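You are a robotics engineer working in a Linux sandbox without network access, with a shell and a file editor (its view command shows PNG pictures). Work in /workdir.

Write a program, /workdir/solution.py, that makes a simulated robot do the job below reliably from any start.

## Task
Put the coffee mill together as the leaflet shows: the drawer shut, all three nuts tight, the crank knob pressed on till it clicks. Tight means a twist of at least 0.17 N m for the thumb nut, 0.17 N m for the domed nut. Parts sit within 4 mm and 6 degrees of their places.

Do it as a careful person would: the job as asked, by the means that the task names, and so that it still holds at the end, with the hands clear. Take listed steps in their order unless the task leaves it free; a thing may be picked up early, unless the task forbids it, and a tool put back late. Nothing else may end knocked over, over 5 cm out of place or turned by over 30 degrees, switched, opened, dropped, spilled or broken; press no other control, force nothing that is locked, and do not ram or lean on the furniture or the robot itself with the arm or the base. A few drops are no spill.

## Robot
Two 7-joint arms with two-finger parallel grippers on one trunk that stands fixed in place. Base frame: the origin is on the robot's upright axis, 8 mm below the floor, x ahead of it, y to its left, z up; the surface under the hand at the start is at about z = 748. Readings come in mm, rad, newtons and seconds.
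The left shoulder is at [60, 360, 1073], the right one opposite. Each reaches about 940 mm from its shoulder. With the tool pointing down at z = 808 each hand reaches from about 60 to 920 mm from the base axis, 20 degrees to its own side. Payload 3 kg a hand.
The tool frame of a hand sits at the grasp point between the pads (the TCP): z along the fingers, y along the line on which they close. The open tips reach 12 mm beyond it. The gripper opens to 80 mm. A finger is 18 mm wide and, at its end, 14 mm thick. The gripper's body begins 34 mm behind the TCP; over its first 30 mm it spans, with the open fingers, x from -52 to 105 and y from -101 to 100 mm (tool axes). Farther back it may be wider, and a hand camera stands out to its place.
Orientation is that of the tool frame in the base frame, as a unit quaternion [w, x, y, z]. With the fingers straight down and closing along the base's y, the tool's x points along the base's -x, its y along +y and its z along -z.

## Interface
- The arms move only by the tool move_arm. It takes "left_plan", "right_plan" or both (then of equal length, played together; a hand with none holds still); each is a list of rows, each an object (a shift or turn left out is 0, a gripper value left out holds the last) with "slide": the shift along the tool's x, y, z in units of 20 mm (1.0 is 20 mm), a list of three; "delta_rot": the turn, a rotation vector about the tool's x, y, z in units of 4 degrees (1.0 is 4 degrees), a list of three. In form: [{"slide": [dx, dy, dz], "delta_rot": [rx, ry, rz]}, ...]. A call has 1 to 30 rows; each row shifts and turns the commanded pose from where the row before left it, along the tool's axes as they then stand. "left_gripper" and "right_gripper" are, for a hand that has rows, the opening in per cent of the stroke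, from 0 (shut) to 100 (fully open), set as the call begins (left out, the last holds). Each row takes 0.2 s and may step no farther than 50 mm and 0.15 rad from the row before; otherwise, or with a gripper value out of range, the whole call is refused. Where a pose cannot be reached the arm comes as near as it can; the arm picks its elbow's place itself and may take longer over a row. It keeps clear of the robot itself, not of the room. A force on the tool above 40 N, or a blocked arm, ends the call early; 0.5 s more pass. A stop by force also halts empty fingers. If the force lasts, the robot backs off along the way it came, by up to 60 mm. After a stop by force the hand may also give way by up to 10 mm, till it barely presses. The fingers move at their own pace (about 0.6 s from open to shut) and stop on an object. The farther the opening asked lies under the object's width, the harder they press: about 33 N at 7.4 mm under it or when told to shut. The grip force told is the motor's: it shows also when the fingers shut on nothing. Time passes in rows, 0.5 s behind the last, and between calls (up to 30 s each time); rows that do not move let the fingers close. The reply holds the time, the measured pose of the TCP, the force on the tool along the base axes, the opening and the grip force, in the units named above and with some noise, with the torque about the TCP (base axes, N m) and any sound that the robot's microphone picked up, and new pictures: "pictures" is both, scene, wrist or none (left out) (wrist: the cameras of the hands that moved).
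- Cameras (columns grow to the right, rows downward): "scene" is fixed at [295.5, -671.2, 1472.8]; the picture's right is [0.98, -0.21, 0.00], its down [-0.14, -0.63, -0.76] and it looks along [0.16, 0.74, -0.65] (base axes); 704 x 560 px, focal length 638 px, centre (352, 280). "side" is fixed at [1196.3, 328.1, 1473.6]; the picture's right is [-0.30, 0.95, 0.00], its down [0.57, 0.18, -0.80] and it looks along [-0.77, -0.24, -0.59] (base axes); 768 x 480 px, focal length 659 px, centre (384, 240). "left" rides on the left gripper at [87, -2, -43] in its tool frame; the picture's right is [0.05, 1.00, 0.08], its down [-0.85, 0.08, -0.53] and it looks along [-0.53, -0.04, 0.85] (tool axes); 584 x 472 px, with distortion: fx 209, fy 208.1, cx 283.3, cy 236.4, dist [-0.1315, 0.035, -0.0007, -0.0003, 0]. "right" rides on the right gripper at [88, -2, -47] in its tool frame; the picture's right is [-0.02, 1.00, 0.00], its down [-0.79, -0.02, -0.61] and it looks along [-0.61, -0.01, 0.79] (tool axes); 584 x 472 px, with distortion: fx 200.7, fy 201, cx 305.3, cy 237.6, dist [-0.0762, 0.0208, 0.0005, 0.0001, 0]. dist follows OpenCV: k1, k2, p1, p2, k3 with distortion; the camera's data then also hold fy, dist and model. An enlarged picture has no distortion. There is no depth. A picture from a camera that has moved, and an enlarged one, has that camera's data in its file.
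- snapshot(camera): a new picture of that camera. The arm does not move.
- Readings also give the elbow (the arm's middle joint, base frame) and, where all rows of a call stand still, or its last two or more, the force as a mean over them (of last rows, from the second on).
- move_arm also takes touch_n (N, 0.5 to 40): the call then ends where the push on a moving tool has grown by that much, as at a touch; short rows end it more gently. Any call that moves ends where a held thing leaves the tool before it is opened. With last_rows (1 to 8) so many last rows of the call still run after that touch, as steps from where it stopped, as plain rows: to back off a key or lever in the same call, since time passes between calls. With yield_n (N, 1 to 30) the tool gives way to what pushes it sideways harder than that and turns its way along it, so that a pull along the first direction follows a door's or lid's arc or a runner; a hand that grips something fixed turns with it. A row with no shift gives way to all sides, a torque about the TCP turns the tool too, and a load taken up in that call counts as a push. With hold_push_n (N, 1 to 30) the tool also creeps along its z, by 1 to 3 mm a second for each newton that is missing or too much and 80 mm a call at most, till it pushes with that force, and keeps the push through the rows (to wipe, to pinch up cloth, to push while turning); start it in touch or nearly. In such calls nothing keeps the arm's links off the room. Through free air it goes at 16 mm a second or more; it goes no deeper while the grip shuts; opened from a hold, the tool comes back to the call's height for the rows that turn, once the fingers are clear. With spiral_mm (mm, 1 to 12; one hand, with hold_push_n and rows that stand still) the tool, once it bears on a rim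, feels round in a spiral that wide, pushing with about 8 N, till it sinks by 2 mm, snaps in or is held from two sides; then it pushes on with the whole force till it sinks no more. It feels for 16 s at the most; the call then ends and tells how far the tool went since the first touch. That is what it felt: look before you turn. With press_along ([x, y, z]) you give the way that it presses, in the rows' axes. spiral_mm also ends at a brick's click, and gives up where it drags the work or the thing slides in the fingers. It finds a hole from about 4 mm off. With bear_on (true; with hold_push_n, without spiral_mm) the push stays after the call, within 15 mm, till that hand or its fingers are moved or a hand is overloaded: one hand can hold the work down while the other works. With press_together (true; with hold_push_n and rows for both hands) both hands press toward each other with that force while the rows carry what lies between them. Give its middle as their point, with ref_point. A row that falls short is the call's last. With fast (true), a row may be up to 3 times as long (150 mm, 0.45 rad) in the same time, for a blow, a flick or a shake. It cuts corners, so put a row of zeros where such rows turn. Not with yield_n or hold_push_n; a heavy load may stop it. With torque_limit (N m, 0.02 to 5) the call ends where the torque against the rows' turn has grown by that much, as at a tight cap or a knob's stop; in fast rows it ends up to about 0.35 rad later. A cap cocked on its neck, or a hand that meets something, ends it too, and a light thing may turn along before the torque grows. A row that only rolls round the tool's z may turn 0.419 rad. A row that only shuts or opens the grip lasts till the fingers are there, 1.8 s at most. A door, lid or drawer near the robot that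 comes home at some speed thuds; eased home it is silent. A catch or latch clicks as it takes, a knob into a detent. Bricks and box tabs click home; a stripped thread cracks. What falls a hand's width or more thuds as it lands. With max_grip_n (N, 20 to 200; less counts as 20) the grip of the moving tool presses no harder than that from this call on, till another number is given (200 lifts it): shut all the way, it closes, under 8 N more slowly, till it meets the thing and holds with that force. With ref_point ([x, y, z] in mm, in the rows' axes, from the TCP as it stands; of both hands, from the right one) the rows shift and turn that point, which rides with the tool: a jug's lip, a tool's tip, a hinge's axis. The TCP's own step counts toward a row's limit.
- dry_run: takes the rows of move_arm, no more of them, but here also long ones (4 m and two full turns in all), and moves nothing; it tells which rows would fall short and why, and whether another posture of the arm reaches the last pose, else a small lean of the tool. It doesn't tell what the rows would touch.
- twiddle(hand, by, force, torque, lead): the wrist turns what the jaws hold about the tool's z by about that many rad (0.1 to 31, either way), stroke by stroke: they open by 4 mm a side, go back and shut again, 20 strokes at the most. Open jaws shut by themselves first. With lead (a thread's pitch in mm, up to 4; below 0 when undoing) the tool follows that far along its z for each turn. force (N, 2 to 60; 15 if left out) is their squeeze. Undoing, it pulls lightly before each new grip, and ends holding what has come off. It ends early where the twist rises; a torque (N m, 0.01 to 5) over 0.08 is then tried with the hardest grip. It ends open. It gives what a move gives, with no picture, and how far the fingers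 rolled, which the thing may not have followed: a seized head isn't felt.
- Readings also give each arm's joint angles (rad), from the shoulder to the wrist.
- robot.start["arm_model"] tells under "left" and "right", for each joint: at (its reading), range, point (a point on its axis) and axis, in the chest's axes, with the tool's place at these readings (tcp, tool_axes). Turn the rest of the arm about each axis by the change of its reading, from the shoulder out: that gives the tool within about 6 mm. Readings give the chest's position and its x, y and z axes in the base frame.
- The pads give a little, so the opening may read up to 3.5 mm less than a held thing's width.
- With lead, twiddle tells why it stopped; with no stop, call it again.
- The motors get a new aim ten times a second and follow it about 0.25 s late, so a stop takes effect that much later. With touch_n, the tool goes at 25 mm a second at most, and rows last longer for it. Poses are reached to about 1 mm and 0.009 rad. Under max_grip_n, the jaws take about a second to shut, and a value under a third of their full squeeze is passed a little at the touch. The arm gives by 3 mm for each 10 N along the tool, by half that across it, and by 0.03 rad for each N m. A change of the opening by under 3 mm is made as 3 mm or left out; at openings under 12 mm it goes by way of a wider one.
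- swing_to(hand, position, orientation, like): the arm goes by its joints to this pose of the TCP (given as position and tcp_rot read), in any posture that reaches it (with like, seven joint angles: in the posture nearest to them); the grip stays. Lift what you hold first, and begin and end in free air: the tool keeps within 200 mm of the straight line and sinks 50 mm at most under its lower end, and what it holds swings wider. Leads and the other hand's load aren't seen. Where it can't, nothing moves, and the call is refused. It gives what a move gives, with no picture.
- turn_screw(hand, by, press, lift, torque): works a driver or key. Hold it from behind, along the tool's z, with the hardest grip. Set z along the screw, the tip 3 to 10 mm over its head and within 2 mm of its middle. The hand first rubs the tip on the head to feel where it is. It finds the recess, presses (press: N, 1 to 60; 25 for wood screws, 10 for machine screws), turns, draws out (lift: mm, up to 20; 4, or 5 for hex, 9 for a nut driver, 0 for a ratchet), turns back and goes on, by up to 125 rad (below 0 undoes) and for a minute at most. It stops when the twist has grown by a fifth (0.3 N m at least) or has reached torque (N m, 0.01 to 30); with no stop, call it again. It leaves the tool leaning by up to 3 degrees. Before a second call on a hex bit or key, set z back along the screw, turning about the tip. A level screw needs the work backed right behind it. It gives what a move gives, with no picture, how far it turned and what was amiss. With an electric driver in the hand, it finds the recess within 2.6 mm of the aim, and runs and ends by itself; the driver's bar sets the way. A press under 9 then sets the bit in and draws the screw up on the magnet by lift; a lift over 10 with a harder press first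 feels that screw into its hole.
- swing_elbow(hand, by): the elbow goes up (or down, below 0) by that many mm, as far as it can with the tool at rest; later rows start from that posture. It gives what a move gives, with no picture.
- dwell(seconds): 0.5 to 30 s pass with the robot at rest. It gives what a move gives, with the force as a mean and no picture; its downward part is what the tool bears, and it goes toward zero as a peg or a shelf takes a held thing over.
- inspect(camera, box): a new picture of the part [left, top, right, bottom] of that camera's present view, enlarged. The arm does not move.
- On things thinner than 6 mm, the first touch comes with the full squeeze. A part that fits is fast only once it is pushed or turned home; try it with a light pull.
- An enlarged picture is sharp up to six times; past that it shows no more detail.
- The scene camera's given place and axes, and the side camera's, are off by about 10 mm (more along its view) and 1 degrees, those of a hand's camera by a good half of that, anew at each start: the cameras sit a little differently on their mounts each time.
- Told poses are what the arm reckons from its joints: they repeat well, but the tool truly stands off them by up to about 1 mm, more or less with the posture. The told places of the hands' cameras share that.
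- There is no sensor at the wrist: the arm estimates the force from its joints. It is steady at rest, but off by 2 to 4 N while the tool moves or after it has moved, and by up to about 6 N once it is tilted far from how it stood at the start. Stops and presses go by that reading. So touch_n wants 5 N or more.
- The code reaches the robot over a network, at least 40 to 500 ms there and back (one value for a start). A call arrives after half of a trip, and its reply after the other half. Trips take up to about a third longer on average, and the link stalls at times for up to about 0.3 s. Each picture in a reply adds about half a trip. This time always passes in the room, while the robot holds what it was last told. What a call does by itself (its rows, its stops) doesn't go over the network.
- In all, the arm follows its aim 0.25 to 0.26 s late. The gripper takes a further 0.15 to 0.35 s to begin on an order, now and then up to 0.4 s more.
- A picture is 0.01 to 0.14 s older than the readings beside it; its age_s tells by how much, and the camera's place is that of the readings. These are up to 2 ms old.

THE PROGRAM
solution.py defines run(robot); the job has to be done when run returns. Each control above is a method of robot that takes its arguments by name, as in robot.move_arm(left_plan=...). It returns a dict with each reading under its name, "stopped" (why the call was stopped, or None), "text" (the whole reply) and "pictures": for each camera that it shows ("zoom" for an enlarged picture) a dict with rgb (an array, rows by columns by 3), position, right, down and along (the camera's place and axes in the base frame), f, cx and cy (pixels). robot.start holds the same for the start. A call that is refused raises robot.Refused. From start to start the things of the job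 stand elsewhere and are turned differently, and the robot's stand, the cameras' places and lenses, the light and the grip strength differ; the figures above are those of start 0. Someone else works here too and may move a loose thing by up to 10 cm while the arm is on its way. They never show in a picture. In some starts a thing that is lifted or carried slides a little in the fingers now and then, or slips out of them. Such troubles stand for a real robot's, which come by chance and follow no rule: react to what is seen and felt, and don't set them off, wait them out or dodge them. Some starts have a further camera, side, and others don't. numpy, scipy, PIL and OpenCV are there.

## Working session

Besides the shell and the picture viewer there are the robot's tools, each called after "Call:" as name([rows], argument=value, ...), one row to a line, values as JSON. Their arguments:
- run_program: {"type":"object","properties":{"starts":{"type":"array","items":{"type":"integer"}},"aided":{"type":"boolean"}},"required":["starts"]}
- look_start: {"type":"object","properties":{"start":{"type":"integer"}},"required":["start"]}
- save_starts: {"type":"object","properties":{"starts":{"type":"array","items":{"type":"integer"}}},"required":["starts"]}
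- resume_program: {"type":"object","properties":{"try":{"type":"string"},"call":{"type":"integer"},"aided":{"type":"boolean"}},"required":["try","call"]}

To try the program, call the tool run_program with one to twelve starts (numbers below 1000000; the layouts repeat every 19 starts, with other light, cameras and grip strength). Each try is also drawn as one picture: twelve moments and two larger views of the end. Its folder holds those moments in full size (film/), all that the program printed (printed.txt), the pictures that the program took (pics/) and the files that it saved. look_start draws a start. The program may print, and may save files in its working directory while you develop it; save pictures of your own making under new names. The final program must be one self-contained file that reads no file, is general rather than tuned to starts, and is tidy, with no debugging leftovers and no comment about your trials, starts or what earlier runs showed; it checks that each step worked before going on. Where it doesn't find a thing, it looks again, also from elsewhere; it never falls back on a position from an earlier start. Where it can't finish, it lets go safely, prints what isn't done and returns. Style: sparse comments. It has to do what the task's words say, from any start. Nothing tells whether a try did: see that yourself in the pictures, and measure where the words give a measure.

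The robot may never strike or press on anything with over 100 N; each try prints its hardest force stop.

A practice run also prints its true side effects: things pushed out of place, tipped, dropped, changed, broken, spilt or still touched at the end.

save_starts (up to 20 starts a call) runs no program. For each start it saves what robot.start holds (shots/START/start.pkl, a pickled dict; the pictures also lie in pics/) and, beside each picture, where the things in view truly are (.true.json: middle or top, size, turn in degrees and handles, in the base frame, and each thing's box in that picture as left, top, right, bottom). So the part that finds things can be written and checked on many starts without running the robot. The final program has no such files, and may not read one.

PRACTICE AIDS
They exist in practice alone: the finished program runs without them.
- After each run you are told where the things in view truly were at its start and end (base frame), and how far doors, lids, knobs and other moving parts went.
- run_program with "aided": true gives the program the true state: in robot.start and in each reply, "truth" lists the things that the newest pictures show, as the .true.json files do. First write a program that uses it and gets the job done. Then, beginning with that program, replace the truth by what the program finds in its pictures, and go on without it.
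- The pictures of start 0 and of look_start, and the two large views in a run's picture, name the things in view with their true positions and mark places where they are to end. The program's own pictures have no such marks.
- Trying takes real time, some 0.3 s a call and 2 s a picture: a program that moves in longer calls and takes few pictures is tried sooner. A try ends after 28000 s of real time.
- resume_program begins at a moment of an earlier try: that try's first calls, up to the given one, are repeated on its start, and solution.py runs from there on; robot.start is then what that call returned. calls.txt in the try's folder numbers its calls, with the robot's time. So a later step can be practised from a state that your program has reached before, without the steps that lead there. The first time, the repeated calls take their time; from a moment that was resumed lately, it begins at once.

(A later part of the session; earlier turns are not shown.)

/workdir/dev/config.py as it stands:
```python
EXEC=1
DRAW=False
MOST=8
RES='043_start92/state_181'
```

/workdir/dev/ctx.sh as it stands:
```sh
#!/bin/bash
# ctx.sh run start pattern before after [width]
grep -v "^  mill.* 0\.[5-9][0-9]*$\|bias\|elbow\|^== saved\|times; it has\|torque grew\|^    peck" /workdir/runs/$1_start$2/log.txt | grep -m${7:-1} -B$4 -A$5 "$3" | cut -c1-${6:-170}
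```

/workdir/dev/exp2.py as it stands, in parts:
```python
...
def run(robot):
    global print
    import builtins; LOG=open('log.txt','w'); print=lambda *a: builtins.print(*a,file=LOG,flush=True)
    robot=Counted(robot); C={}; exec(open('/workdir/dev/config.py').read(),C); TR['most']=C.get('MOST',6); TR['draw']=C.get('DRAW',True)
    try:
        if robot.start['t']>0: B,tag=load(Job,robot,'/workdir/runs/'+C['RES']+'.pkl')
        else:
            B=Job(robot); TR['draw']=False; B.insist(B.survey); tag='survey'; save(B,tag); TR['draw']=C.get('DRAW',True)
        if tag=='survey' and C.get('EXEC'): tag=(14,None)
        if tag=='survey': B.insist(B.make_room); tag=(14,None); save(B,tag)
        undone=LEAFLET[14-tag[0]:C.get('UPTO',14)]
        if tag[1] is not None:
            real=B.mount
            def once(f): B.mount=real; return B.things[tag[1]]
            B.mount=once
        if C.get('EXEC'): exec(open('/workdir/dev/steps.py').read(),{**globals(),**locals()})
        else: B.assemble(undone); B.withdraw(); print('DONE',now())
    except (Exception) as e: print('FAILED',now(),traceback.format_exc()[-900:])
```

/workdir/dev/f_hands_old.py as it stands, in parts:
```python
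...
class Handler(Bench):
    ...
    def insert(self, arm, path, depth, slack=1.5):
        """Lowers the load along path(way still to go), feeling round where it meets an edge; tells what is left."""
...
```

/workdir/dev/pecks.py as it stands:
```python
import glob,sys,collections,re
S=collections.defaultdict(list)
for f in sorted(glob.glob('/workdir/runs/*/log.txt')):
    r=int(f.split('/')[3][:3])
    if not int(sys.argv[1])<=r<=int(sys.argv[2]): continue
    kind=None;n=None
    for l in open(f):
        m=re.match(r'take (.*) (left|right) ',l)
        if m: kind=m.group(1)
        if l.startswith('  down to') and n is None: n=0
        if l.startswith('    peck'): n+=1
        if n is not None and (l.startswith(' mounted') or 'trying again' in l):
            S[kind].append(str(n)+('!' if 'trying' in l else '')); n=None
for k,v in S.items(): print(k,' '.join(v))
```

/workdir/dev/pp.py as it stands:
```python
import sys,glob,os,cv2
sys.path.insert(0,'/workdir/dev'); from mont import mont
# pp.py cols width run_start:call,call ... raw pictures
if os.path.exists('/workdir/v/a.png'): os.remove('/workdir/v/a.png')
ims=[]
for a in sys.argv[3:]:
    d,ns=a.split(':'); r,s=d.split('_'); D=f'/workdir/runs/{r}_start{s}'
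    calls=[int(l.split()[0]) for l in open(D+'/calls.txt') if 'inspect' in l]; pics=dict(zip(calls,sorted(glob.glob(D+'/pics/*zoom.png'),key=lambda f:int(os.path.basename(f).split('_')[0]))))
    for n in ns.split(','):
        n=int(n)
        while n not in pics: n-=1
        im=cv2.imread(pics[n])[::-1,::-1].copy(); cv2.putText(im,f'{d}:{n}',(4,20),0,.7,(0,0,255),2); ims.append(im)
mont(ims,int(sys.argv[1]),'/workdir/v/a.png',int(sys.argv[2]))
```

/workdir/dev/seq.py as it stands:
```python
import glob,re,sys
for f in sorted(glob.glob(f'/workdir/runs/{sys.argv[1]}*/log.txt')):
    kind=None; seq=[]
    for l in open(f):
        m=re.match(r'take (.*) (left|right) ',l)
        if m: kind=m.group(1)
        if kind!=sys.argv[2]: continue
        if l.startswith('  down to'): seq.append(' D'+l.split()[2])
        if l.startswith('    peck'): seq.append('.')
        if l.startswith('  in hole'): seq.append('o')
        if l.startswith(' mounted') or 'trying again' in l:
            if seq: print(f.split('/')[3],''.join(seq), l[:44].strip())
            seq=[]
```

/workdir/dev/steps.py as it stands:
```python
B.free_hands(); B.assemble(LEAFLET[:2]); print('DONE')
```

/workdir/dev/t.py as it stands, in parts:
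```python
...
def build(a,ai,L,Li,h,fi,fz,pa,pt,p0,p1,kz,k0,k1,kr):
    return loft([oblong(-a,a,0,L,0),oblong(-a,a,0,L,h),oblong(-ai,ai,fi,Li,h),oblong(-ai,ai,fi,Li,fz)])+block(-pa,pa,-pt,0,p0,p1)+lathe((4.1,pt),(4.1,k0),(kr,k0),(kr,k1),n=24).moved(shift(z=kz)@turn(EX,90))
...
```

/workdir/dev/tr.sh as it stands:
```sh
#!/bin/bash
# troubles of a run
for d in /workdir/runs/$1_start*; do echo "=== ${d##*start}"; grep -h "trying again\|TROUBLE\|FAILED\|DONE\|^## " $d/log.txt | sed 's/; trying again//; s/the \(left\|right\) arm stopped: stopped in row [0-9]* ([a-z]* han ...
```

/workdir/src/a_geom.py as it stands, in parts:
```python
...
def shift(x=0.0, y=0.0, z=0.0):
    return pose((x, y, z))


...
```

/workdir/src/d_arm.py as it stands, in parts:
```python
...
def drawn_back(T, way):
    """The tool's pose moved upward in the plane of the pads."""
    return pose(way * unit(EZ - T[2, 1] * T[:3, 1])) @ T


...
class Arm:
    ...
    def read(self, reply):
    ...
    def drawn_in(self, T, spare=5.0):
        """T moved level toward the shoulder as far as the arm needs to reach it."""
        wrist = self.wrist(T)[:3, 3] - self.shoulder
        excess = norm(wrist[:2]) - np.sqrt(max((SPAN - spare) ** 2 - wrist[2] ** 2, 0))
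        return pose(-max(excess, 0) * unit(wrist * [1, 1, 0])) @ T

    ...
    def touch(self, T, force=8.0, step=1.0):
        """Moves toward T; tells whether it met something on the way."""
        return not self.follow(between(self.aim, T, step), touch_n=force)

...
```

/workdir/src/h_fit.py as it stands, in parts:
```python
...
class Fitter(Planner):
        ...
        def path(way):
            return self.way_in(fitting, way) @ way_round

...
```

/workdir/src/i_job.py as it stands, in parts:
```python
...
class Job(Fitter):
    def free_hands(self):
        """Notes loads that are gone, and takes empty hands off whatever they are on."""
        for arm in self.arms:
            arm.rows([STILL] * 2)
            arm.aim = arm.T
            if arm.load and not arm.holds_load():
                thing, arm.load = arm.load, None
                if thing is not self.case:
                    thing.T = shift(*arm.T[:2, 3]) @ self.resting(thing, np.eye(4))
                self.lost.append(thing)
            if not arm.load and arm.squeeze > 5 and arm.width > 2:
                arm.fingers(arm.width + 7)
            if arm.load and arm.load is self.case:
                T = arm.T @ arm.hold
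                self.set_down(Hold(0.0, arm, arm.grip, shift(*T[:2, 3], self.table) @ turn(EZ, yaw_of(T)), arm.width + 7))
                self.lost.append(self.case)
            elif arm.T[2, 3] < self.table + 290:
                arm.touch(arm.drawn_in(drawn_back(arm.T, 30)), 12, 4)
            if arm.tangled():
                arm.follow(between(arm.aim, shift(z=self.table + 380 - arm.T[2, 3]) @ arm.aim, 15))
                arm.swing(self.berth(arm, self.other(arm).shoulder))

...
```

```bash
cd /workdir && cat > /tmp/e.py <<'E'
import sys; sys.path.insert(0,'/workdir/dev'); from ed import *
sub("""                arm.touch(arm.drawn_in(drawn_back(arm.T, 30)), 12, 4)
""","""                arm.touch(arm.drawn_in(drawn_back(arm.T, 30)), 12, 4)
                arm.touch(arm.drawn_in(shift(z=50) @ arm.aim), 12, 5)
""")
sub("C={}; exec(open('/workdir/dev/config.py').read(),C);","C={}; exec(CONFIG,C);")
E
python3 /tmp/e.py; cat build.py | head -20; cat > dev/mk.sh <<'E'
#!/bin/bash
# mk.sh [full]
cd /workdir; [ "$1" = full ] && printf 'UPTO=14\nMOST=16\nDRAW=True\n' > dev/config.py
python3 -c "print('\nCONFIG='+repr(open('dev/config.py').read()))" > dev/cfg_inline.py
python3 build.py dev/trace.py dev/exp2.py dev/cfg_inline.py
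E
chmod +x dev/mk.sh; dev/mk.sh full; rm -rf runs/00* runs/01*/pics runs/02*/pics runs/02*/fit 2>/dev/null; ls runs/*/survey.pkl | head -3
```

```text
import glob,sys
final='final' in sys.argv
files=sorted(glob.glob('/workdir/src/*.py'))+[a for a in sys.argv[1:] if a.endswith('.py')]
s=''.join(open(f).read() for f in files)
if final: s=''.join(l for l in s.splitlines(True) if '#DEV' not in l)
open('/workdir/solution.py','w').write(s); compile(s,'solution.py','exec'); print(len(s.splitlines()),'lines')
2594 lines
runs/021_start0/survey.pkl
runs/021_start1/survey.pkl
runs/021_start2/survey.pkl
```

Call:
run_program(starts=[95,96,97,98,99,100,101,102,103,104,105,106])

```text
start 95: the program ran to its end; ended at 1434 s after 807 calls; force stops 0; side effects: none; picture: runs/046_start95/film.png
truly, at the start (base frame, mm): mill case middle [518.0, 129.0, 829.0], turned -87.0 degrees; grounds drawer middle [349.0, 480.0, 771.0], turned 56.0 degrees; burr ring middle [494.0, 494.0, 764.0], turned -21.0 degrees; burr spindle middle [474.0, 357.0, 818.0], turned 75.0 degrees; bean hopper middle [331.0, 234.0, 771.0], turned -78.0 degrees; bridge bar middle [586.0, -109.0, 765.0], turned -116.0 degrees; half lid middle [371.0, -138.0, 760.0], turned -104.0 degrees; half lid middle [730.0, -178.0, 760.0], turned -74.0 degrees; spacer sleeve middle [336.0, -11.0, 754.0], turned 142.0 degrees; setting ring middle [647.0, 134.0, 752.0], turned -1.0 degrees; crank arm middle [301.0, 41.0, 760.0], turned -98.0 degrees; thumb nut middle [667.0, 73.0, 754.0], turned 68.0 degrees; thumb nut middle [616.0, -193.0, 754.0], turned 39.0 degrees; domed nut middle [665.0, -218.0, 757.0], turned 74.0 degrees; crank knob middle [476.0, -273.0, 762.0], turned -137.0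 degrees; parts rest middle [563.0, -98.0, 754.0], turned -116.0 degrees
truly, at the end (base frame, mm): mill case middle [538.0, 129.0, 829.0], turned -73.0 degrees; grounds drawer middle [518.0, 123.0, 783.0], turned -73.0 degrees; burr ring middle [538.0, 129.0, 838.0], turned -32.0 degrees; burr spindle middle [538.0, 129.0, 872.0], turned 13.0 degrees; bean hopper middle [539.0, 129.0, 867.0], turned -91.0 degrees; bridge bar middle [538.0, 129.0, 895.0], turned -73.0 degrees; half lid middle [569.0, 139.0, 897.0], turned -73.0 degrees; half lid middle [509.0, 120.0, 897.0], turned 108.0 degrees; spacer sleeve middle [538.0, 128.0, 905.0], turned 53.0 degrees; setting ring middle [538.0, 129.0, 916.0], turned -75.0 degrees; crank arm middle [551.0, 90.0, 932.0], turned -71.0 degrees; thumb nut middle [556.0, 72.0, 905.0], turned 27.0 degrees; thumb nut middle [520.0, 185.0, 905.0], turned -10.0 degrees; domed nut middle [538.0, 129.0, 940.0], turned -75.0 degrees; crank knob middle [565.0, 47.0, 948.0], turned -102.0 degrees; spindle holder middle [489.0, 286.0, 759.0], turned -61.0 degrees

start 96: the program ran to its end; ended at 1451 s after 835 calls; force stops 0; side effects: none; picture: runs/046_start96/film.png
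truly, at the start (base frame, mm): mill case middle [610.0, 125.0, 822.0], turned -95.0 degrees; grounds drawer middle [584.0, 478.0, 766.0], turned -170.0 degrees; burr ring middle [789.0, 188.0, 759.0], turned -124.0 degrees; burr spindle middle [560.0, 317.0, 811.0], turned 86.0 degrees; bean hopper middle [445.0, 126.0, 766.0], turned -29.0 degrees; bridge bar middle [718.0, -79.0, 760.0], turned -87.0 degrees; half lid middle [542.0, -227.0, 755.0], turned 30.0 degrees; half lid middle [477.0, -8.0, 755.0], turned 3.0 degrees; spacer sleeve middle [771.0, 118.0, 749.0], turned -163.0 degrees; setting ring middle [461.0, -62.0, 747.0], turned 29.0 degrees; crank arm middle [779.0, -23.0, 755.0], turned -58.0 degrees; thumb nut middle [565.0, -37.0, 749.0], turned 109.0 degrees; thumb nut middle [426.0, 237.0, 749.0], turned 125.0 degrees; domed nut middle [716.0, -251.0, 752.0], turned -141.0 degrees; crank knob middle [457.0, -261.0, 757.0], turned -90.0 degrees; spindle holder middle [641.0, 341.0, 754.0], turned -127.0 degrees
truly, at the end (base frame, mm): mill case middle [613.0, 126.0, 822.0], turned -95.0 degrees; grounds drawer middle [592.0, 129.0, 777.0], turned -95.0 degrees; burr ring middle [613.0, 126.0, 831.0], turned -142.0 degrees; burr spindle middle [613.0, 126.0, 863.0], turned 81.0 degrees; bean hopper middle [613.0, 126.0, 858.0], turned -45.0 degrees; bridge bar middle [613.0, 126.0, 885.0], turned -95.0 degrees; half lid middle [584.0, 129.0, 887.0], turned 85.0 degrees; half lid middle [643.0, 124.0, 887.0], turned -96.0 degrees; spacer sleeve middle [613.0, 126.0, 895.0], turned 112.0 degrees; setting ring middle [613.0, 126.0, 906.0], turned 82.0 degrees; crank arm middle [611.0, 86.0, 922.0], turned -94.0 degrees; thumb nut middle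 [618.0, 183.0, 895.0], turned -152.0 degrees; thumb nut middle [608.0, 69.0, 895.0], turned -162.0 degrees; domed nut middle [613.0, 126.0, 930.0], turned -131.0 degrees; crank knob middle [608.0, 43.0, 936.0], turned -112.0 degrees

start 97: the program ran to its end; ended at 1407 s after 813 calls; force stops 0; side effects: none; picture: runs/046_start97/film.png
truly, at the start (base frame, mm): mill case middle [587.0, 279.0, 817.0], turned 17.0 degrees; grounds drawer middle [388.0, 633.0, 757.0], turned 137.0 degrees; burr ring middle [619.0, 422.0, 750.0], turned -173.0 degrees; burr spindle middle [583.0, 497.0, 806.0], turned 70.0 degrees; bean hopper middle [303.0, 387.0, 758.0], turned 23.0 degrees; bridge bar middle [615.0, -17.0, 751.0], turned -90.0 degrees; half lid middle [350.0, -90.0, 746.0], turned 45.0 degrees; half lid middle [422.0, 60.0, 746.0], turned -24.0 degrees; spacer sleeve middle [321.0, 90.0, 740.0], turned 125.0 degrees; setting ring middle [373.0, 276.0, 737.0], turned -105.0 degrees; crank arm middle [606.0, -191.0, 746.0], turned -116.0 degrees; thumb nut middle [439.0, 199.0, 740.0], turned -102.0 degrees; thumb nut middle [324.0, -2.0, 740.0], turned -59.0 degrees; domed nut middle [363.0, 184.0, 743.0], turned 23.0 degrees; crank knob middle [617.0, 154.0, 748.0], turned -8.0 degrees; spindle holder middle [506.0, 453.0, 745.0], turned -30.0 degrees
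truly, at the end (base frame, mm): mill case middle [588.0, 285.0, 817.0], turned -29.0 degrees; grounds drawer middle [577.0, 265.0, 769.0], turned -29.0 degrees; burr ring middle [588.0, 285.0, 827.0], turned -140.0 degrees; burr spindle middle [588.0, 285.0, 862.0], turned 57.0 degrees; bean hopper middle [589.0, 284.0, 857.0], turned 69.0 degrees; bridge bar middle [588.0, 285.0, 886.0], turned -29.0 degrees; half lid middle [572.0, 257.0, 888.0], turned 151.0 degrees; half lid middle [603.0, 313.0, 888.0], turned -29.0 degrees; spacer sleeve middle [588.0, 285.0, 896.0], turned 115.0 degrees; setting ring middle [588.0, 285.0, 908.0], turned -121.0 degrees; crank arm middle [626.0, 265.0, 925.0], turned -27.0 degrees; thumb nut middle [534.0, 314.0, 896.0], turned -173.0 degrees; thumb nut middle [642.0, 255.0, 896.0], turned -127.0 degrees; domed nut middle [588.0, 285.0, 933.0], turned -172.0 degrees; crank knob middle [667.0, 244.0, 940.0], turned 129.0 degrees; spindle holder middle [506.0, 453.0, 745.0], turned -30.0 degrees

start 98: the program ran to its end; ended at 1550 s after 891 calls; force stops 0; side effects: none; picture: runs/046_start98/film.png
truly, at the start (base frame, mm): mill case middle [460.0, 325.0, 813.0], turned -102.0 degrees; grounds drawer middle [272.0, 669.0, 756.0], turned 169.0 degrees; burr ring middle [613.0, 344.0, 749.0], turned -152.0 degrees; burr spindle middle [615.0, 576.0, 802.0], turned 170.0 degrees; bean hopper middle [345.0, 489.0, 756.0], turned 49.0 degrees; bridge bar middle [607.0, 143.0, 750.0], turned -83.0 degrees; half lid middle [423.0, -77.0, 745.0], turned 4.0 degrees; half lid middle [552.0, -156.0, 745.0], turned -99.0 degrees; spacer sleeve middle [733.0, 41.0, 739.0], turned -136.0 degrees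; setting ring middle [486.0, 189.0, 737.0], turned 119.0 degrees; crank arm middle [327.0, 319.0, 745.0], turned 60.0 degrees; thumb nut middle [639.0, -32.0, 739.0], turned -95.0 degrees; thumb nut middle [678.0, 218.0, 739.0], turned 165.0 degrees; domed nut middle [357.0, 69.0, 742.0], turned 177.0 degrees; crank knob middle [550.0, 0.0, 747.0], turned -4.0 degrees; spindle holder middle [559.0, 531.0, 744.0], turned -48.0 degrees
truly, at the end (base frame, mm): mill case middle [480.0, 366.0, 813.0], turned -42.0 degrees; grounds drawer middle [466.0, 350.0, 767.0], turned -42.0 degrees; burr ring middle [479.0, 366.0, 823.0], turned 93.0 degrees; burr spindle middle [480.0, 366.0, 856.0], turned 134.0 degrees; bean hopper middle [479.0, 366.0, 851.0], turned 36.0 degrees; bridge bar middle [479.0, 366.0, 879.0], turned -42.0 degrees; half lid middle [501.0, 389.0, 880.0], turned -42.0 degrees; half lid middle [458.0, 343.0, 880.0], turned 138.0 degrees; spacer sleeve middle [480.0, 366.0, 889.0], turned -43.0 degrees; setting ring middle [480.0, 366.0, 900.0], turned -134.0 degrees; crank arm middle [511.0, 339.0, 916.0], turned -40.0 degrees; thumb nut middle [524.0, 327.0, 889.0], turned -5.0 degrees; thumb nut middle [436.0, 405.0, 889.0], turned -150.0 degrees; domed nut middle [480.0, 366.0, 924.0], turned 172.0 degrees; crank knob middle [545.0, 311.0, 931.0], turned -118.0 degrees

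start 99: the program ran to its end; ended at 1800 s after 991 calls; force stops 0; side effects: none; picture: runs/046_start99/film.png
truly, at the start (base frame, mm): mill case middle [639.0, 319.0, 833.0], turned 3.0 degrees; grounds drawer middle [431.0, 212.0, 773.0], turned -33.0 degrees; burr ring middle [585.0, 566.0, 766.0], turned 1.0 degrees; burr spindle middle [595.0, 179.0, 822.0], turned -92.0 degrees; bean hopper middle [397.0, 615.0, 774.0], turned -15.0 degrees; bridge bar middle [661.0, 88.0, 767.0], turned -71.0 degrees; half lid middle [584.0, -120.0, 761.0], turned 4.0 degrees; half lid middle [424.0, -195.0, 761.0], turned 142.0 degrees; spacer sleeve middle [478.0, 350.0, 756.0], turned 138.0 degrees; setting ring middle [749.0, 91.0, 753.0], turned -89.0 degrees; crank arm middle [523.0, 82.0, 762.0], turned 155.0 degrees; thumb nut middle [346.0, 179.0, 756.0], turned -133.0 degrees; thumb nut middle [445.0, 64.0, 756.0], turned 39.0 degrees; domed nut middle [321.0, 341.0, 759.0], turned 61.0 degrees; crank knob middle [526.0, -6.0, 764.0], turned 50.0 degrees; parts rest middle [636.0, 79.0, 756.0], turned -71.0 degrees
truly, at the end (base frame, mm): mill case middle [641.0, 319.0, 833.0], turned -87.0 degrees; grounds drawer middle [619.0, 318.0, 785.0], turned -87.0 degrees; burr ring middle [641.0, 319.0, 843.0], turned -5.0 degrees; burr spindle middle [641.0, 319.0, 878.0], turned -92.0 degrees; bean hopper middle [641.0, 319.0, 873.0], turned -44.0 degrees; bridge bar middle [641.0, 319.0, 902.0], turned -87.0 degrees; half lid middle [609.0, 317.0, 904.0], turned 92.0 degrees; half lid middle [674.0, 321.0, 904.0], turned -87.0 degrees; spacer sleeve middle [641.0, 319.0, 913.0], turned 144.0 degrees; setting ring middle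 [641.0, 319.0, 924.0], turned 0.0 degrees; crank arm middle [644.0, 276.0, 941.0], turned -86.0 degrees; thumb nut middle [637.0, 381.0, 913.0], turned -124.0 degrees; thumb nut middle [644.0, 258.0, 913.0], turned 124.0 degrees; domed nut middle [641.0, 319.0, 949.0], turned -48.0 degrees; crank knob middle [647.0, 230.0, 957.0], turned -42.0 degrees; spindle holder middle [541.0, 479.0, 761.0], turned -99.0 degrees

start 100: the program ran to its end; ended at 1725 s after 884 calls; force stops 0; side effects: none; picture: runs/046_start100/film.png
truly, at the start (base frame, mm): mill case middle [557.0, 62.0, 819.0], turned 22.0 degrees; grounds drawer middle [466.0, 265.0, 759.0], turned -46.0 degrees; burr ring middle [485.0, 464.0, 752.0], turned 44.0 degrees; burr spindle middle [643.0, 383.0, 808.0], turned -39.0 degrees; bean hopper middle [624.0, 503.0, 759.0], turned -94.0 degrees; bridge bar middle [633.0, -176.0, 752.0], turned -96.0 degrees; half lid middle [390.0, -334.0, 747.0], turned -109.0 degrees; half lid middle [540.0, -349.0, 747.0], turned 69.0 degrees; spacer sleeve middle [400.0, -28.0, 742.0], turned -178.0 degrees; setting ring middle [506.0, -96.0, 739.0], turned 6.0 degrees; crank arm middle [766.0, 61.0, 748.0], turned -64.0 degrees; thumb nut middle [568.0, -56.0, 742.0], turned -109.0 degrees; thumb nut middle [407.0, 122.0, 742.0], turned -41.0 degrees; domed nut middle [666.0, -374.0, 745.0], turned 118.0 degrees; crank knob middle [766.0, -33.0, 749.0], turned 119.0 degrees; parts rest middle [607.0, -173.0, 741.0], turned -96.0 degrees
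truly, at the end (base frame, mm): mill case middle [538.0, 78.0, 819.0], turned 51.0 degrees; grounds drawer middle [556.0, 65.0, 771.0], turned 51.0 degrees; burr ring middle [539.0, 77.0, 829.0], turned -9.0 degrees; burr spindle middle [538.0, 78.0, 864.0], turned -43.0 degrees; bean hopper middle [539.0, 78.0, 859.0], turned -163.0 degrees; bridge bar middle [539.0, 78.0, 888.0], turned -129.0 degrees; half lid middle [564.0, 57.0, 890.0], turned -129.0 degrees; half lid middle [513.0, 99.0, 890.0], turned 51.0 degrees; spacer sleeve middle [538.0, 78.0, 899.0], turned -141.0 degrees; setting ring middle [538.0, 78.0, 911.0], turned 48.0 degrees; crank arm middle [565.0, 112.0, 928.0], turned 52.0 degrees; thumb nut middle [499.0, 30.0, 899.0], turned 17.0 degrees; thumb nut middle [577.0, 126.0, 899.0], turned 23.0 degrees; domed nut middle [538.0, 78.0, 936.0], turned -93.0 degrees; crank knob middle [593.0, 149.0, 944.0], turned -70.0 degrees

start 101: the program ran to its end; ended at 1510 s after 845 calls; force stops 0; side effects: none; picture: runs/046_start101/film.png
truly, at the start (base frame, mm): mill case middle [712.0, 102.0, 817.0], turned 135.0 degrees; grounds drawer middle [402.0, 289.0, 757.0], turned -70.0 degrees; burr ring middle [465.0, 106.0, 750.0], turned -66.0 degrees; burr spindle middle [562.0, 164.0, 806.0], turned 44.0 degrees; bean hopper middle [439.0, 489.0, 757.0], turned 162.0 degrees; bridge bar middle [604.0, -101.0, 751.0], turned -62.0 degrees; half lid middle [453.0, -297.0, 745.0], turned -71.0 degrees; half lid middle [659.0, -322.0, 745.0], turned -120.0 degrees; spacer sleeve middle [730.0, -106.0, 740.0], turned 41.0 degrees; setting ring middle [516.0, 46.0, 737.0], turned 119.0 degrees; crank arm middle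 [504.0, 7.0, 751.0], turned -109.0 degrees; thumb nut middle [844.0, -130.0, 740.0], turned 33.0 degrees; thumb nut middle [532.0, 257.0, 740.0], turned 77.0 degrees; domed nut middle [825.0, -35.0, 743.0], turned 143.0 degrees; crank knob middle [403.0, -35.0, 747.0], turned 128.0 degrees; parts rest middle [579.0, -114.0, 740.0], turned -62.0 degrees
truly, at the end (base frame, mm): mill case middle [654.0, 78.0, 817.0], turned 31.0 degrees; grounds drawer middle [666.0, 59.0, 769.0], turned 31.0 degrees; burr ring middle [654.0, 77.0, 827.0], turned -140.0 degrees; burr spindle middle [654.0, 77.0, 862.0], turned 27.0 degrees; bean hopper middle [654.0, 77.0, 857.0], turned 147.0 degrees; bridge bar middle [654.0, 78.0, 886.0], turned -149.0 degrees; half lid middle [637.0, 104.0, 888.0], turned 31.0 degrees; half lid middle [671.0, 50.0, 888.0], turned -149.0 degrees; spacer sleeve middle [654.0, 78.0, 896.0], turned 68.0 degrees; setting ring middle [654.0, 78.0, 908.0], turned 29.0 degrees; crank arm middle [690.0, 100.0, 925.0], turned 32.0 degrees; thumb nut middle [706.0, 110.0, 896.0], turned -143.0 degrees; thumb nut middle [601.0, 46.0, 896.0], turned 173.0 degrees; domed nut middle [654.0, 77.0, 933.0], turned -144.0 degrees; crank knob middle [729.0, 125.0, 941.0], turned 121.0 degrees

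start 102: the program ran to its end; ended at 1585 s after 787 calls; force stops 0; side effects: none; picture: runs/046_start102/film.png
truly, at the start (base frame, mm): mill case middle [615.0, 67.0, 816.0], turned 161.0 degrees; grounds drawer middle [403.0, 168.0, 759.0], turned 65.0 degrees; burr ring middle [731.0, 357.0, 752.0], turned -26.0 degrees; burr spindle middle [648.0, 384.0, 805.0], turned 67.0 degrees; bean hopper middle [366.0, 326.0, 759.0], turned -172.0 degrees; bridge bar middle [645.0, -127.0, 753.0], turned -94.0 degrees; half lid middle [615.0, -312.0, 748.0], turned -156.0 degrees; half lid middle [526.0, -354.0, 748.0], turned -109.0 degrees; spacer sleeve middle [341.0, -16.0, 742.0], turned 109.0 degrees; setting ring middle [437.0, -51.0, 740.0], turned -75.0 degrees; crank arm middle [354.0, -339.0, 748.0], turned 123.0 degrees; thumb nut middle [714.0, -188.0, 742.0], turned 5.0 degrees; thumb nut middle [380.0, -327.0, 742.0], turned 94.0 degrees; domed nut middle [526.0, 133.0, 745.0], turned 178.0 degrees; crank knob middle [443.0, -225.0, 750.0], turned -95.0 degrees; spindle holder middle [564.0, 233.0, 747.0], turned -126.0 degrees
truly, at the end (base frame, mm): mill case middle [661.0, 68.0, 816.0], turned -80.0 degrees; grounds drawer middle [640.0, 65.0, 770.0], turned -80.0 degrees; burr ring middle [662.0, 68.0, 826.0], turned -34.0 degrees; burr spindle middle [661.0, 68.0, 859.0], turned 5.0 degrees; bean hopper middle [661.0, 68.0, 854.0], turned 153.0 degrees; bridge bar middle [662.0, 68.0, 882.0], turned -80.0 degrees; half lid middle [631.0, 62.0, 883.0], turned 100.0 degrees; half lid middle [692.0, 74.0, 883.0], turned -80.0 degrees; spacer sleeve middle [661.0, 68.0, 892.0], turned -179.0 degrees; setting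 ring middle [662.0, 68.0, 903.0], turned 7.0 degrees; crank arm middle [669.0, 27.0, 919.0], turned -80.0 degrees; thumb nut middle [651.0, 126.0, 892.0], turned 135.0 degrees; thumb nut middle [672.0, 10.0, 892.0], turned -155.0 degrees; domed nut middle [661.0, 68.0, 927.0], turned 24.0 degrees; crank knob middle [677.0, -16.0, 934.0], turned -138.0 degrees

start 103: the program ran to its end; ended at 1586 s after 864 calls; force stops 0; side effects: none; picture: runs/046_start103/film.png
truly, at the start (base frame, mm): mill case middle [712.0, 65.0, 814.0], turned 97.0 degrees; grounds drawer middle [416.0, 50.0, 756.0], turned 7.0 degrees; burr ring middle [609.0, 284.0, 748.0], turned 140.0 degrees; burr spindle middle [388.0, 272.0, 803.0], turned 132.0 degrees; bean hopper middle [497.0, 242.0, 756.0], turned 43.0 degrees; bridge bar middle [728.0, -148.0, 750.0], turned -73.0 degrees; half lid middle [705.0, -371.0, 744.0], turned -11.0 degrees; half lid middle [892.0, -157.0, 744.0], turned -33.0 degrees; spacer sleeve middle [597.0, -222.0, 739.0], turned 23.0 degrees; setting ring middle [834.0, -345.0, 736.0], turned -91.0 degrees; crank arm middle [562.0, -394.0, 745.0], turned -155.0 degrees; thumb nut middle [590.0, -138.0, 739.0], turned 133.0 degrees; thumb nut middle [631.0, -42.0, 739.0], turned 71.0 degrees; domed nut middle [500.0, -347.0, 742.0], turned -131.0 degrees; crank knob middle [473.0, -195.0, 746.0], turned 175.0 degrees; spindle holder middle [646.0, 207.0, 744.0], turned -76.0 degrees
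truly, at the end (base frame, mm): mill case middle [633.0, 51.0, 814.0], turned -38.0 degrees; grounds drawer middle [619.0, 34.0, 767.0], turned -38.0 degrees; burr ring middle [633.0, 52.0, 824.0], turned 102.0 degrees; burr spindle middle [633.0, 52.0, 858.0], turned 49.0 degrees; bean hopper middle [632.0, 52.0, 852.0], turned 6.0 degrees; bridge bar middle [633.0, 52.0, 881.0], turned -38.0 degrees; half lid middle [652.0, 78.0, 883.0], turned -38.0 degrees; half lid middle [613.0, 27.0, 883.0], turned 143.0 degrees; spacer sleeve middle [633.0, 52.0, 891.0], turned 31.0 degrees; setting ring middle [633.0, 51.0, 902.0], turned -39.0 degrees; crank arm middle [667.0, 27.0, 919.0], turned -36.0 degrees; thumb nut middle [586.0, 88.0, 891.0], turned -39.0 degrees; thumb nut middle [680.0, 15.0, 891.0], turned -125.0 degrees; domed nut middle [633.0, 52.0, 927.0], turned -110.0 degrees; crank knob middle [704.0, 1.0, 934.0], turned -130.0 degrees

start 104: the program ran to its end; ended at 1656 s after 921 calls; force stops 0; side effects: none; picture: runs/046_start104/film.png
truly, at the start (base frame, mm): 
truly, at the end (base frame, mm): mill case middle [642.0, -18.0, 833.0], turned -136.0 degrees; grounds drawer middle [627.0, -2.0, 785.0], turned -136.0 degrees; burr ring middle [642.0, -17.0, 842.0], turned 164.0 degrees; burr spindle middle [642.0, -18.0, 876.0], turned 131.0 degrees; bean hopper middle [641.0, -16.0, 871.0], turned -65.0 degrees; bridge bar middle [642.0, -18.0, 900.0], turned 44.0 degrees; half lid middle [664.0, -39.0, 901.0], turned -136.0 degrees; half lid middle [619.0, 6.0, 901.0], turned 46.0 degrees; spacer sleeve middle [642.0, -18.0, 910.0], turned 99.0 degrees; setting ring middle [642.0, -18.0, 922.0], turned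 -138.0 degrees; crank arm middle [613.0, -48.0, 938.0], turned -134.0 degrees; thumb nut middle [599.0, -60.0, 910.0], turned -145.0 degrees; thumb nut middle [685.0, 24.0, 910.0], turned -8.0 degrees; domed nut middle [642.0, -18.0, 946.0], turned -118.0 degrees; crank knob middle [581.0, -81.0, 953.0], turned 51.0 degrees

start 105: the program ran to its end; ended at 1556 s after 731 calls; force stops 0; side effects: none; picture: runs/046_start105/film.png
truly, at the start (base frame, mm): mill case middle [610.0, 307.0, 818.0], turned -96.0 degrees; grounds drawer middle [424.0, 190.0, 762.0], turned -76.0 degrees; burr ring middle [732.0, 356.0, 755.0], turned -127.0 degrees; burr spindle middle [689.0, 601.0, 807.0], turned -71.0 degrees; bean hopper middle [423.0, 573.0, 762.0], turned -100.0 degrees; bridge bar middle [649.0, 42.0, 756.0], turned -83.0 degrees; half lid middle [516.0, -67.0, 751.0], turned 69.0 degrees; half lid middle [765.0, 89.0, 751.0], turned -111.0 degrees; spacer sleeve middle [679.0, 183.0, 745.0], turned 91.0 degrees; setting ring middle [802.0, -57.0, 743.0], turned -8.0 degrees; crank arm middle [748.0, -77.0, 751.0], turned -59.0 degrees; thumb nut middle [617.0, 144.0, 745.0], turned -26.0 degrees; thumb nut middle [597.0, -140.0, 745.0], turned 8.0 degrees; domed nut middle [704.0, -127.0, 748.0], turned 112.0 degrees; crank knob middle [419.0, 45.0, 753.0], turned 147.0 degrees; parts rest middle [623.0, 39.0, 746.0], turned -83.0 degrees
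truly, at the end (base frame, mm): mill case middle [611.0, 308.0, 818.0], turned -96.0 degrees; grounds drawer middle [590.0, 310.0, 773.0], turned -96.0 degrees; burr ring middle [611.0, 307.0, 828.0], turned -58.0 degrees; burr spindle middle [611.0, 308.0, 860.0], turned -101.0 degrees; bean hopper middle [611.0, 307.0, 855.0], turned -138.0 degrees; bridge bar middle [611.0, 308.0, 882.0], turned -96.0 degrees; half lid middle [641.0, 304.0, 884.0], turned -96.0 degrees; half lid middle [580.0, 310.0, 884.0], turned 83.0 degrees; spacer sleeve middle [611.0, 307.0, 892.0], turned 169.0 degrees; setting ring middle [611.0, 308.0, 903.0], turned -9.0 degrees; crank arm middle [607.0, 268.0, 919.0], turned -95.0 degrees; thumb nut middle [617.0, 365.0, 892.0], turned 171.0 degrees; thumb nut middle [605.0, 250.0, 892.0], turned -124.0 degrees; domed nut middle [611.0, 308.0, 927.0], turned -172.0 degrees; crank knob middle [604.0, 224.0, 934.0], turned 128.0 degrees

start 106: the program ran to its end; ended at 1373 s after 778 calls; force stops 0; side effects: none; picture: runs/046_start106/film.png
truly, at the start (base frame, mm): mill case middle [608.0, 128.0, 822.0], turned -65.0 degrees; grounds drawer middle [617.0, 444.0, 762.0], turned -167.0 degrees; burr ring middle [779.0, 169.0, 755.0], turned 173.0 degrees; burr spindle middle [803.0, 330.0, 811.0], turned -14.0 degrees; bean hopper middle [580.0, 277.0, 762.0], turned 74.0 degrees; bridge bar middle [664.0, -121.0, 755.0], turned 63.0 degrees; half lid middle [451.0, -315.0, 750.0], turned 177.0 degrees; half lid middle [730.0, -341.0, 750.0], turned -19.0 degrees; spacer sleeve middle [552.0, -107.0, 745.0], turned -16.0 degrees; setting ring middle [772.0, -113.0, 742.0], turned -87.0 degrees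; crank arm middle [780.0, 12.0, 751.0], turned -4.0 degrees; thumb nut middle [750.0, 72.0, 745.0], turned 150.0 degrees; thumb nut middle [525.0, -47.0, 745.0], turned 87.0 degrees; domed nut middle [526.0, -206.0, 747.0], turned -96.0 degrees; crank knob middle [471.0, -77.0, 752.0], turned -126.0 degrees; parts rest middle [660.0, -115.0, 744.0], turned -91.0 degrees
truly, at the end (base frame, mm): mill case middle [609.0, 128.0, 822.0], turned -65.0 degrees; grounds drawer middle [589.0, 118.0, 774.0], turned -65.0 degrees; burr ring middle [609.0, 128.0, 832.0], turned -174.0 degrees; burr spindle middle [609.0, 128.0, 867.0], turned -69.0 degrees; bean hopper middle [609.0, 128.0, 862.0], turned 54.0 degrees; bridge bar middle [609.0, 128.0, 891.0], turned 115.0 degrees; half lid middle [638.0, 143.0, 893.0], turned -65.0 degrees; half lid middle [580.0, 115.0, 893.0], turned 115.0 degrees; spacer sleeve middle [609.0, 127.0, 902.0], turned -60.0 degrees; setting ring middle [609.0, 128.0, 913.0], turned -68.0 degrees; crank arm middle [628.0, 89.0, 930.0], turned -64.0 degrees; thumb nut middle [635.0, 72.0, 901.0], turned 48.0 degrees; thumb nut middle [583.0, 184.0, 901.0], turned 112.0 degrees; domed nut middle [609.0, 127.0, 938.0], turned 98.0 degrees; crank knob middle [649.0, 47.0, 946.0], turned -83.0 degrees
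```

```bash
cd /workdir; dev/tr.sh 046; python3 dev/pecks.py 46 46
```

```text
=== 100
the drawer is not where it was t=231 n=126 fit_part>fetch>take 
the knob is not where it was t=1605 n=809 fit_part>fetch>take 
DONE t=1725 n=884
=== 101
the setting ring lies otherwise than it seemed to t=985 n=533 fit_part>fetch>take 
the fingers met something by the domed nut t=1182 n=658 fit_part 
DONE t=1510 n=845
=== 102
DONE t=1585 n=787
=== 103
the views of the case do not agree t=71 n=63 survey>measure_up>calibrate 
DONE t=1586 n=864
=== 104
SLIP t=198 n=103 fit_part>fetch>carry>take>move>go 
SLIP t=933 n=501 fit_part>line_up>travel>fly>go 
the crank is not where it was t=1224 n=664 fit_part>fetch>take 
SLIP t=1545 n=842 fit_part>line_up>travel>fly>go 
DONE t=1656 n=921
=== 105
DONE t=1556 n=731
=== 106
DONE t=1373 n=778
=== 95
the thumb nut is not where it was t=681 n=384 fit_part>fetch>take 
DONE t=1434 n=807
=== 96
SLIP t=464 n=263 fit_part>line_up>travel>fly>go 
SLIP t=495 n=288 fit_part>line_up>travel>fly>go 
SLIP t=1045 n=592 fit_part>line_up>travel>fly>go 
DONE t=1451 n=835
=== 97
the sleeve is not where it was t=882 n=496 fit_part>fetch>take 
DONE t=1406 n=813
=== 98
SLIP t=196 n=106 fit_part>fetch>carry>travel>fly>go 
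the ring is not where it was t=374 n=193 fit_part>fetch>take 
SLIP t=407 n=217 fit_part>line_up>travel>fly>go 
SLIP t=1226 n=697 fit_part>line_up>travel>fly>go 
DONE t=1550 n=891
=== 99
SLIP t=684 n=354 fit_part>line_up>travel>fly>go 
SLIP t=996 n=514 fit_part>line_up>travel>fly>go 
the knob is not where it was t=1562 n=825 fit_part>fetch>take 
SLIP t=1598 n=850 fit_part>line_up>travel>fly>go 
the knob is not where it was t=1621 n=866 fit_part>fetch>carry>take 
the knob is not where it was t=1640 n=881 fit_part>fetch>carry>take 
the knob is not where it was t=1658 n=896 fit_part>fetch>carry>take 
the knob is not where it was t=1677 n=911 fit_part>fetch>carry>take 
DONE t=1800 n=991
ring 0 0 0 0 0 0 0 0 0 0 0 0
spindle 0 0 0 0 0 8 0 0 0 0 7 0
hopper 0 1 1 2 1 0 3 0 0 0 0 0
bridge 6 0 2 1 12 0 2 4 3 0 2 2
thumb nut 0 0 0 0 0 0 1 1 0 0 0 0 0 0 0 0 0 3 0 0 0 0 0 0
lid 0 0 0 0 0 0 0 0 0 0 0 0 0 0 0 0 0 0 0 0 0 0 0 0
sleeve 8 8 5 8 14 8 0 1 8 15 8 13
setting ring 0 0 0 0 0 0 0 0 0 0 1 0
crank 0 0 0 0 0 0 0 0 0 0 0 0
domed nut 0 0 0 0 0 0 0 0 0 0 0 0
knob 0 0 0 15 0 0 0 0 0 0 0 0
```

```bash
cd /workdir && dev/ctx.sh 046 99 "TROUBLE t=1598" 0 16 150; echo; dev/ctx.sh 046 101 "met something" 5 6 190; echo; dev/ctx.sh 046 103 "do not agree" 3 8 260; python3 dev/seq.py 046 knob | grep "\.\.\."; grep -c "snap\|click" runs/046_*/log.txt | tr '\n' ' '; grep -h "snap\|click\|crack" runs/046_start95/log.txt | cut -c1-200
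```

```text
!! TROUBLE t=1598 n=850 fit_part>mount>put_on>line_up>travel>fly>go 
 find knob [([399.0, -106.0], 0.53), ([404.0, -69.0], 0.4), ([404.0, -69.0], 0.33)]
  see knob [402.33 -85.31 760.76] yaw -98.8 tilt 78.9 0.41 0.0
carry knob to [ 440.36 -104.    760.76] yaw -0.0 tilt 78.9
take knob right 1.0 lean 0 open 14 t=1618 n=864
  see knob [401.97 -83.56 760.76] yaw 80.6 tilt 78.9 0.27 0.0
the knob is not where it was; trying again
!! TROUBLE t=1621 n=866 fit_part>mount>put_on>fetch>carry>take 
 find knob [([399.0, -105.0], 0.52), ([410.0, -72.0], 0.44), ([427.0, -100.0], 0.41)]
  see knob [401.24 -85.24 760.82] yaw -97.2 tilt 78.9 0.39 0.0
carry knob to [ 440.36 -104.    760.76] yaw -0.0 tilt 78.9
take knob right 1.0 lean 0 open 14 t=1636 n=879
  see knob [402.51 -84.12 760.82] yaw 78.7 tilt 78.9 0.26 0.0
the knob is not where it was; trying again
!! TROUBLE t=1640 n=881 fit_part>mount>put_on>fetch>carry>take 
 find knob [([399.0, -105.0], 0.54), ([410.0, -72.0], 0.46), ([400.0, -101.0], 0.39)]
  see knob [401.16 -85.42 760.81] yaw -97.2 tilt 78.9 0.38 0.0

   > 1162.5 right right hand out of reach, approached as far as the arm can: row 1
  post (np.float64(0.7170868172232009), np.float64(0.21692276245742123)) [ 2.2 -2.5  1.1]
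   > 1170.1 left stopped in row 4 (left hand): the arm was blocked (arm near the other arm); the commanded pose is now the measured one
   > 1182.2 right right hand out of reach, approached as far as the arm can: row 1
fit_part>tighten>screw
the fingers met something by the domed nut; trying again
!! TROUBLE t=1182 n=658 fit_part 
  on mill? [ -0.29  -0.4  196.53] yaw -1.5 tilt 0.5 0.67
  mill [-0.02  0.02  0.24] yaw 0.0 tilt 0.0 0.43
  come over [  0.54  -0.13 197.5 ] yaw -1.5 tilt 0.6 0.67
   > 1216.2 left left hand out of reach, approached as far as the arm can: row 1
  post (np.float64(0.5858326772441625), np.float64(0.2813398076047626)) [-0.3 -0.2  0.3]

   case? 0.49 0.22 [899.9  293.95 711.16]
calib 1.4264996647405626 [ 0.58 -4.3  -8.   -0.3   0.12 -0.32 -0.03 -0.7  -0.03  0.    0.  ] [-1.5   0.89 -7.88 -0.67  0.36 -0.81  0.03  0.7   0.04  0.    0.  ] [0.67 0.66 0.71 0.69 0.72 0.71 0.7  0.72]
calib 1.5212155723096068 [ 0.62 -5.47 -6.36 -0.27  0.02 -0.16  0.28 -0.96  0.05  0.59  0.42] [-1.03 -0.33 -6.53 -0.69  0.17 -0.35 -0.28  0.96 -0.05 -0.87  0.6 ] [0.67 0.65 0.7  0.69 0.71 0.71 0.7  0.71 0.53 0.56 0.59 0.   0.35 0.44]
the views of the case do not agree; trying again
!! TROUBLE t=71 n=63 survey>measure_up>calibrate 
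   case? 0.45 0.15 [ 743.23 -148.93  724.95]
   case? 0.44 0.2 [ 733.33 -155.45  744.69]
   case? 0.43 0.16 [ 741.4  -147.4   722.85]
   case? 0.75 0.59 [706.48  65.34 740.37]
   case? 0.74 0.59 [706.51  65.36 740.38]
   case? 0.57 0.32 [675.14  62.2  786.38]
   case? 0.53 0.35 [855.61 340.02 733.06]
046_start103  D17.28............... D1.25 mounted knob [0.68 1.12 0.33] t=1555 n=844
runs/046_start100/log.txt:1 runs/046_start101/log.txt:1 runs/046_start102/log.txt:1 runs/046_start103/log.txt:1 runs/046_start104/log.txt:1 runs/046_start105/log.txt:1 runs/046_start106/log.txt:1 runs/046_start95/log.txt:1 runs/046_start96/log.txt:1 runs/046_start97/log.txt:1 runs/046_start98/log.txt:1 runs/046_start99/log.txt:1    > 1417.5 right heard: snap
```

View /workdir/runs/046_start99/film.png

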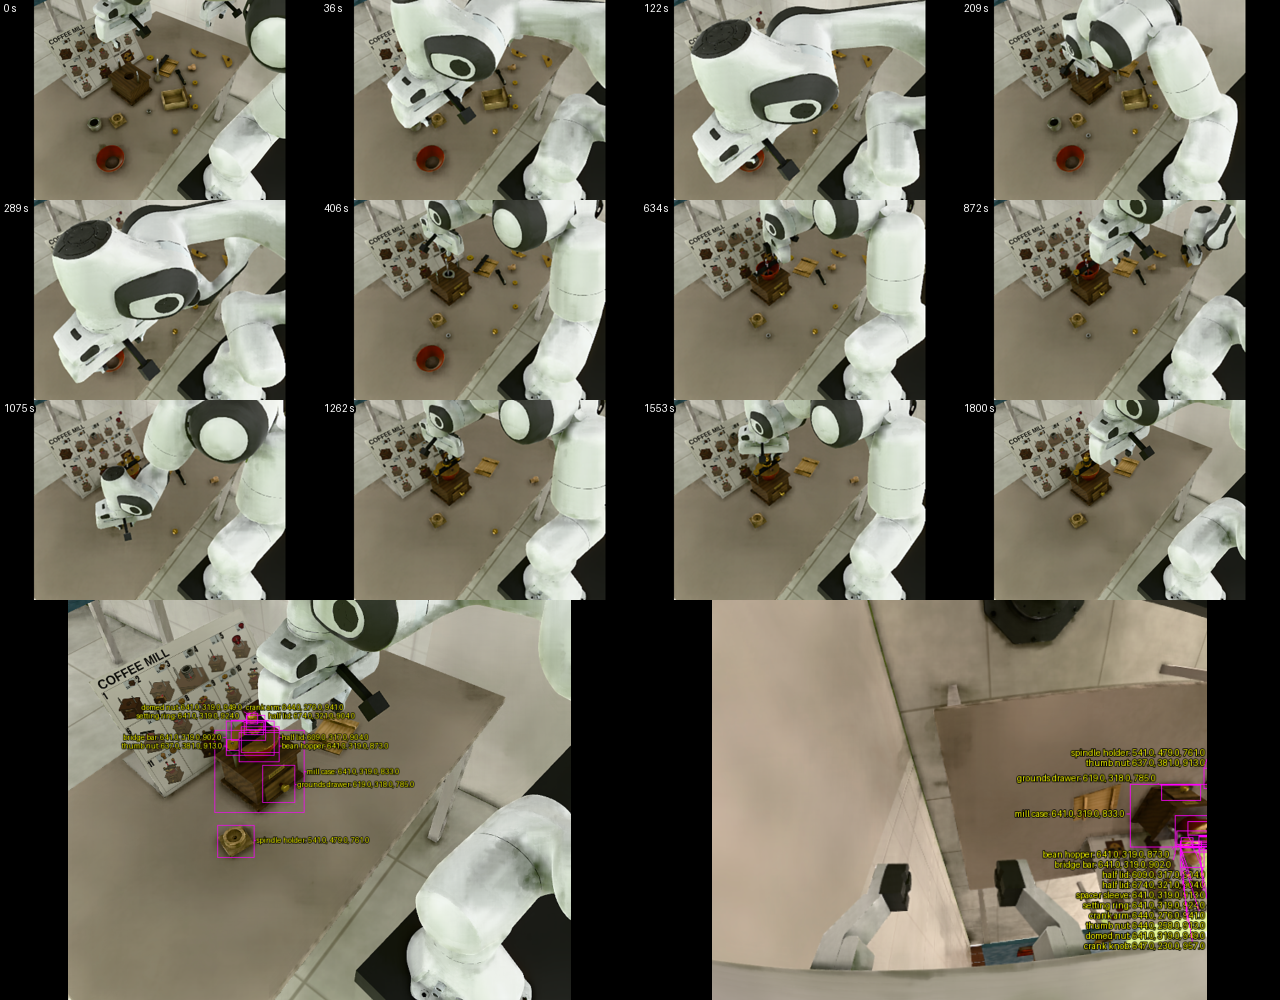

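```bash
cd /workdir && grep "^calib" runs/046_start*/log.txt | sed 's/.*start\([0-9]*\).*\[\([^]]*\)\]$/\1 \2/' | awk 'NF>10{print $1,$10,$11,$12,$13,$14,$15}'; dev/ctx.sh 046 99 "TROUBLE t=1677" 0 9 150; python3 dev/pp.py 4 380 046_99:864,866,911,925 046_103:60,61,63,58
```

```text
100 0.57 0.55 0.59 0.53 0.58 0.45
101 0.56 0.56 0.59 0.54 0.54 0.58
102 0.55 0.57 0.42 0.51 0.49 0.51
103 0.53 0.56 0.59 0. 0.35 0.44
103 0.56 0.56 0.59 0.55 0.5 0.58
104 0.59 0.55 0.07 0.59 0.56 0.6
105 0.52 0.53 0.58 0.55 0.56 0.61
106 0.56 0.56 0.59 0.57 0.55 0.29
95 0.59 0.6 0.42 0.53 0.52 0.58
96 0.54 0.57 0.57 0.48 0.51 0.54
97 0.55 0.59 0.46 0.51 0.57 0.52
98 0.53 0.57 0.52 0.52 0.6 0.61
99 0.53 0.55 0.57 0.49 0.54 0.49
!! TROUBLE t=1677 n=911 fit_part>mount>put_on>fetch>carry>take 
 find knob [([399.0, -105.0], 0.54), ([410.0, -72.0], 0.44), ([401.0, -96.0], 0.4)]
  see knob [ 399.09 -105.83  768.75] yaw -77.5 tilt 98.6 0.61 0.0
carry knob to [ 408.   -100.36  760.76] yaw 90.0 tilt 78.9
take knob right 3.8 lean 20 open 14 t=1692 n=924
  see knob [ 398.99 -105.71  768.76] yaw -77.5 tilt 98.6 0.62 0.0
  see knob [ 398.74 -105.92  768.75] yaw -77.9 tilt 98.6 0.58 0.0
  width 30.1 30.5 37.1 z -2.4
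  inhand [ 0.07  0.18 -0.19] yaw 0.1 tilt 0.4 0.6 30.1 vs grip [ 0.18 -0.48 -0.34] yaw 0.5 tilt 0.6
  set down [ 0.96 -0.32 -0.42] yaw 0.2 tilt 0.4
```

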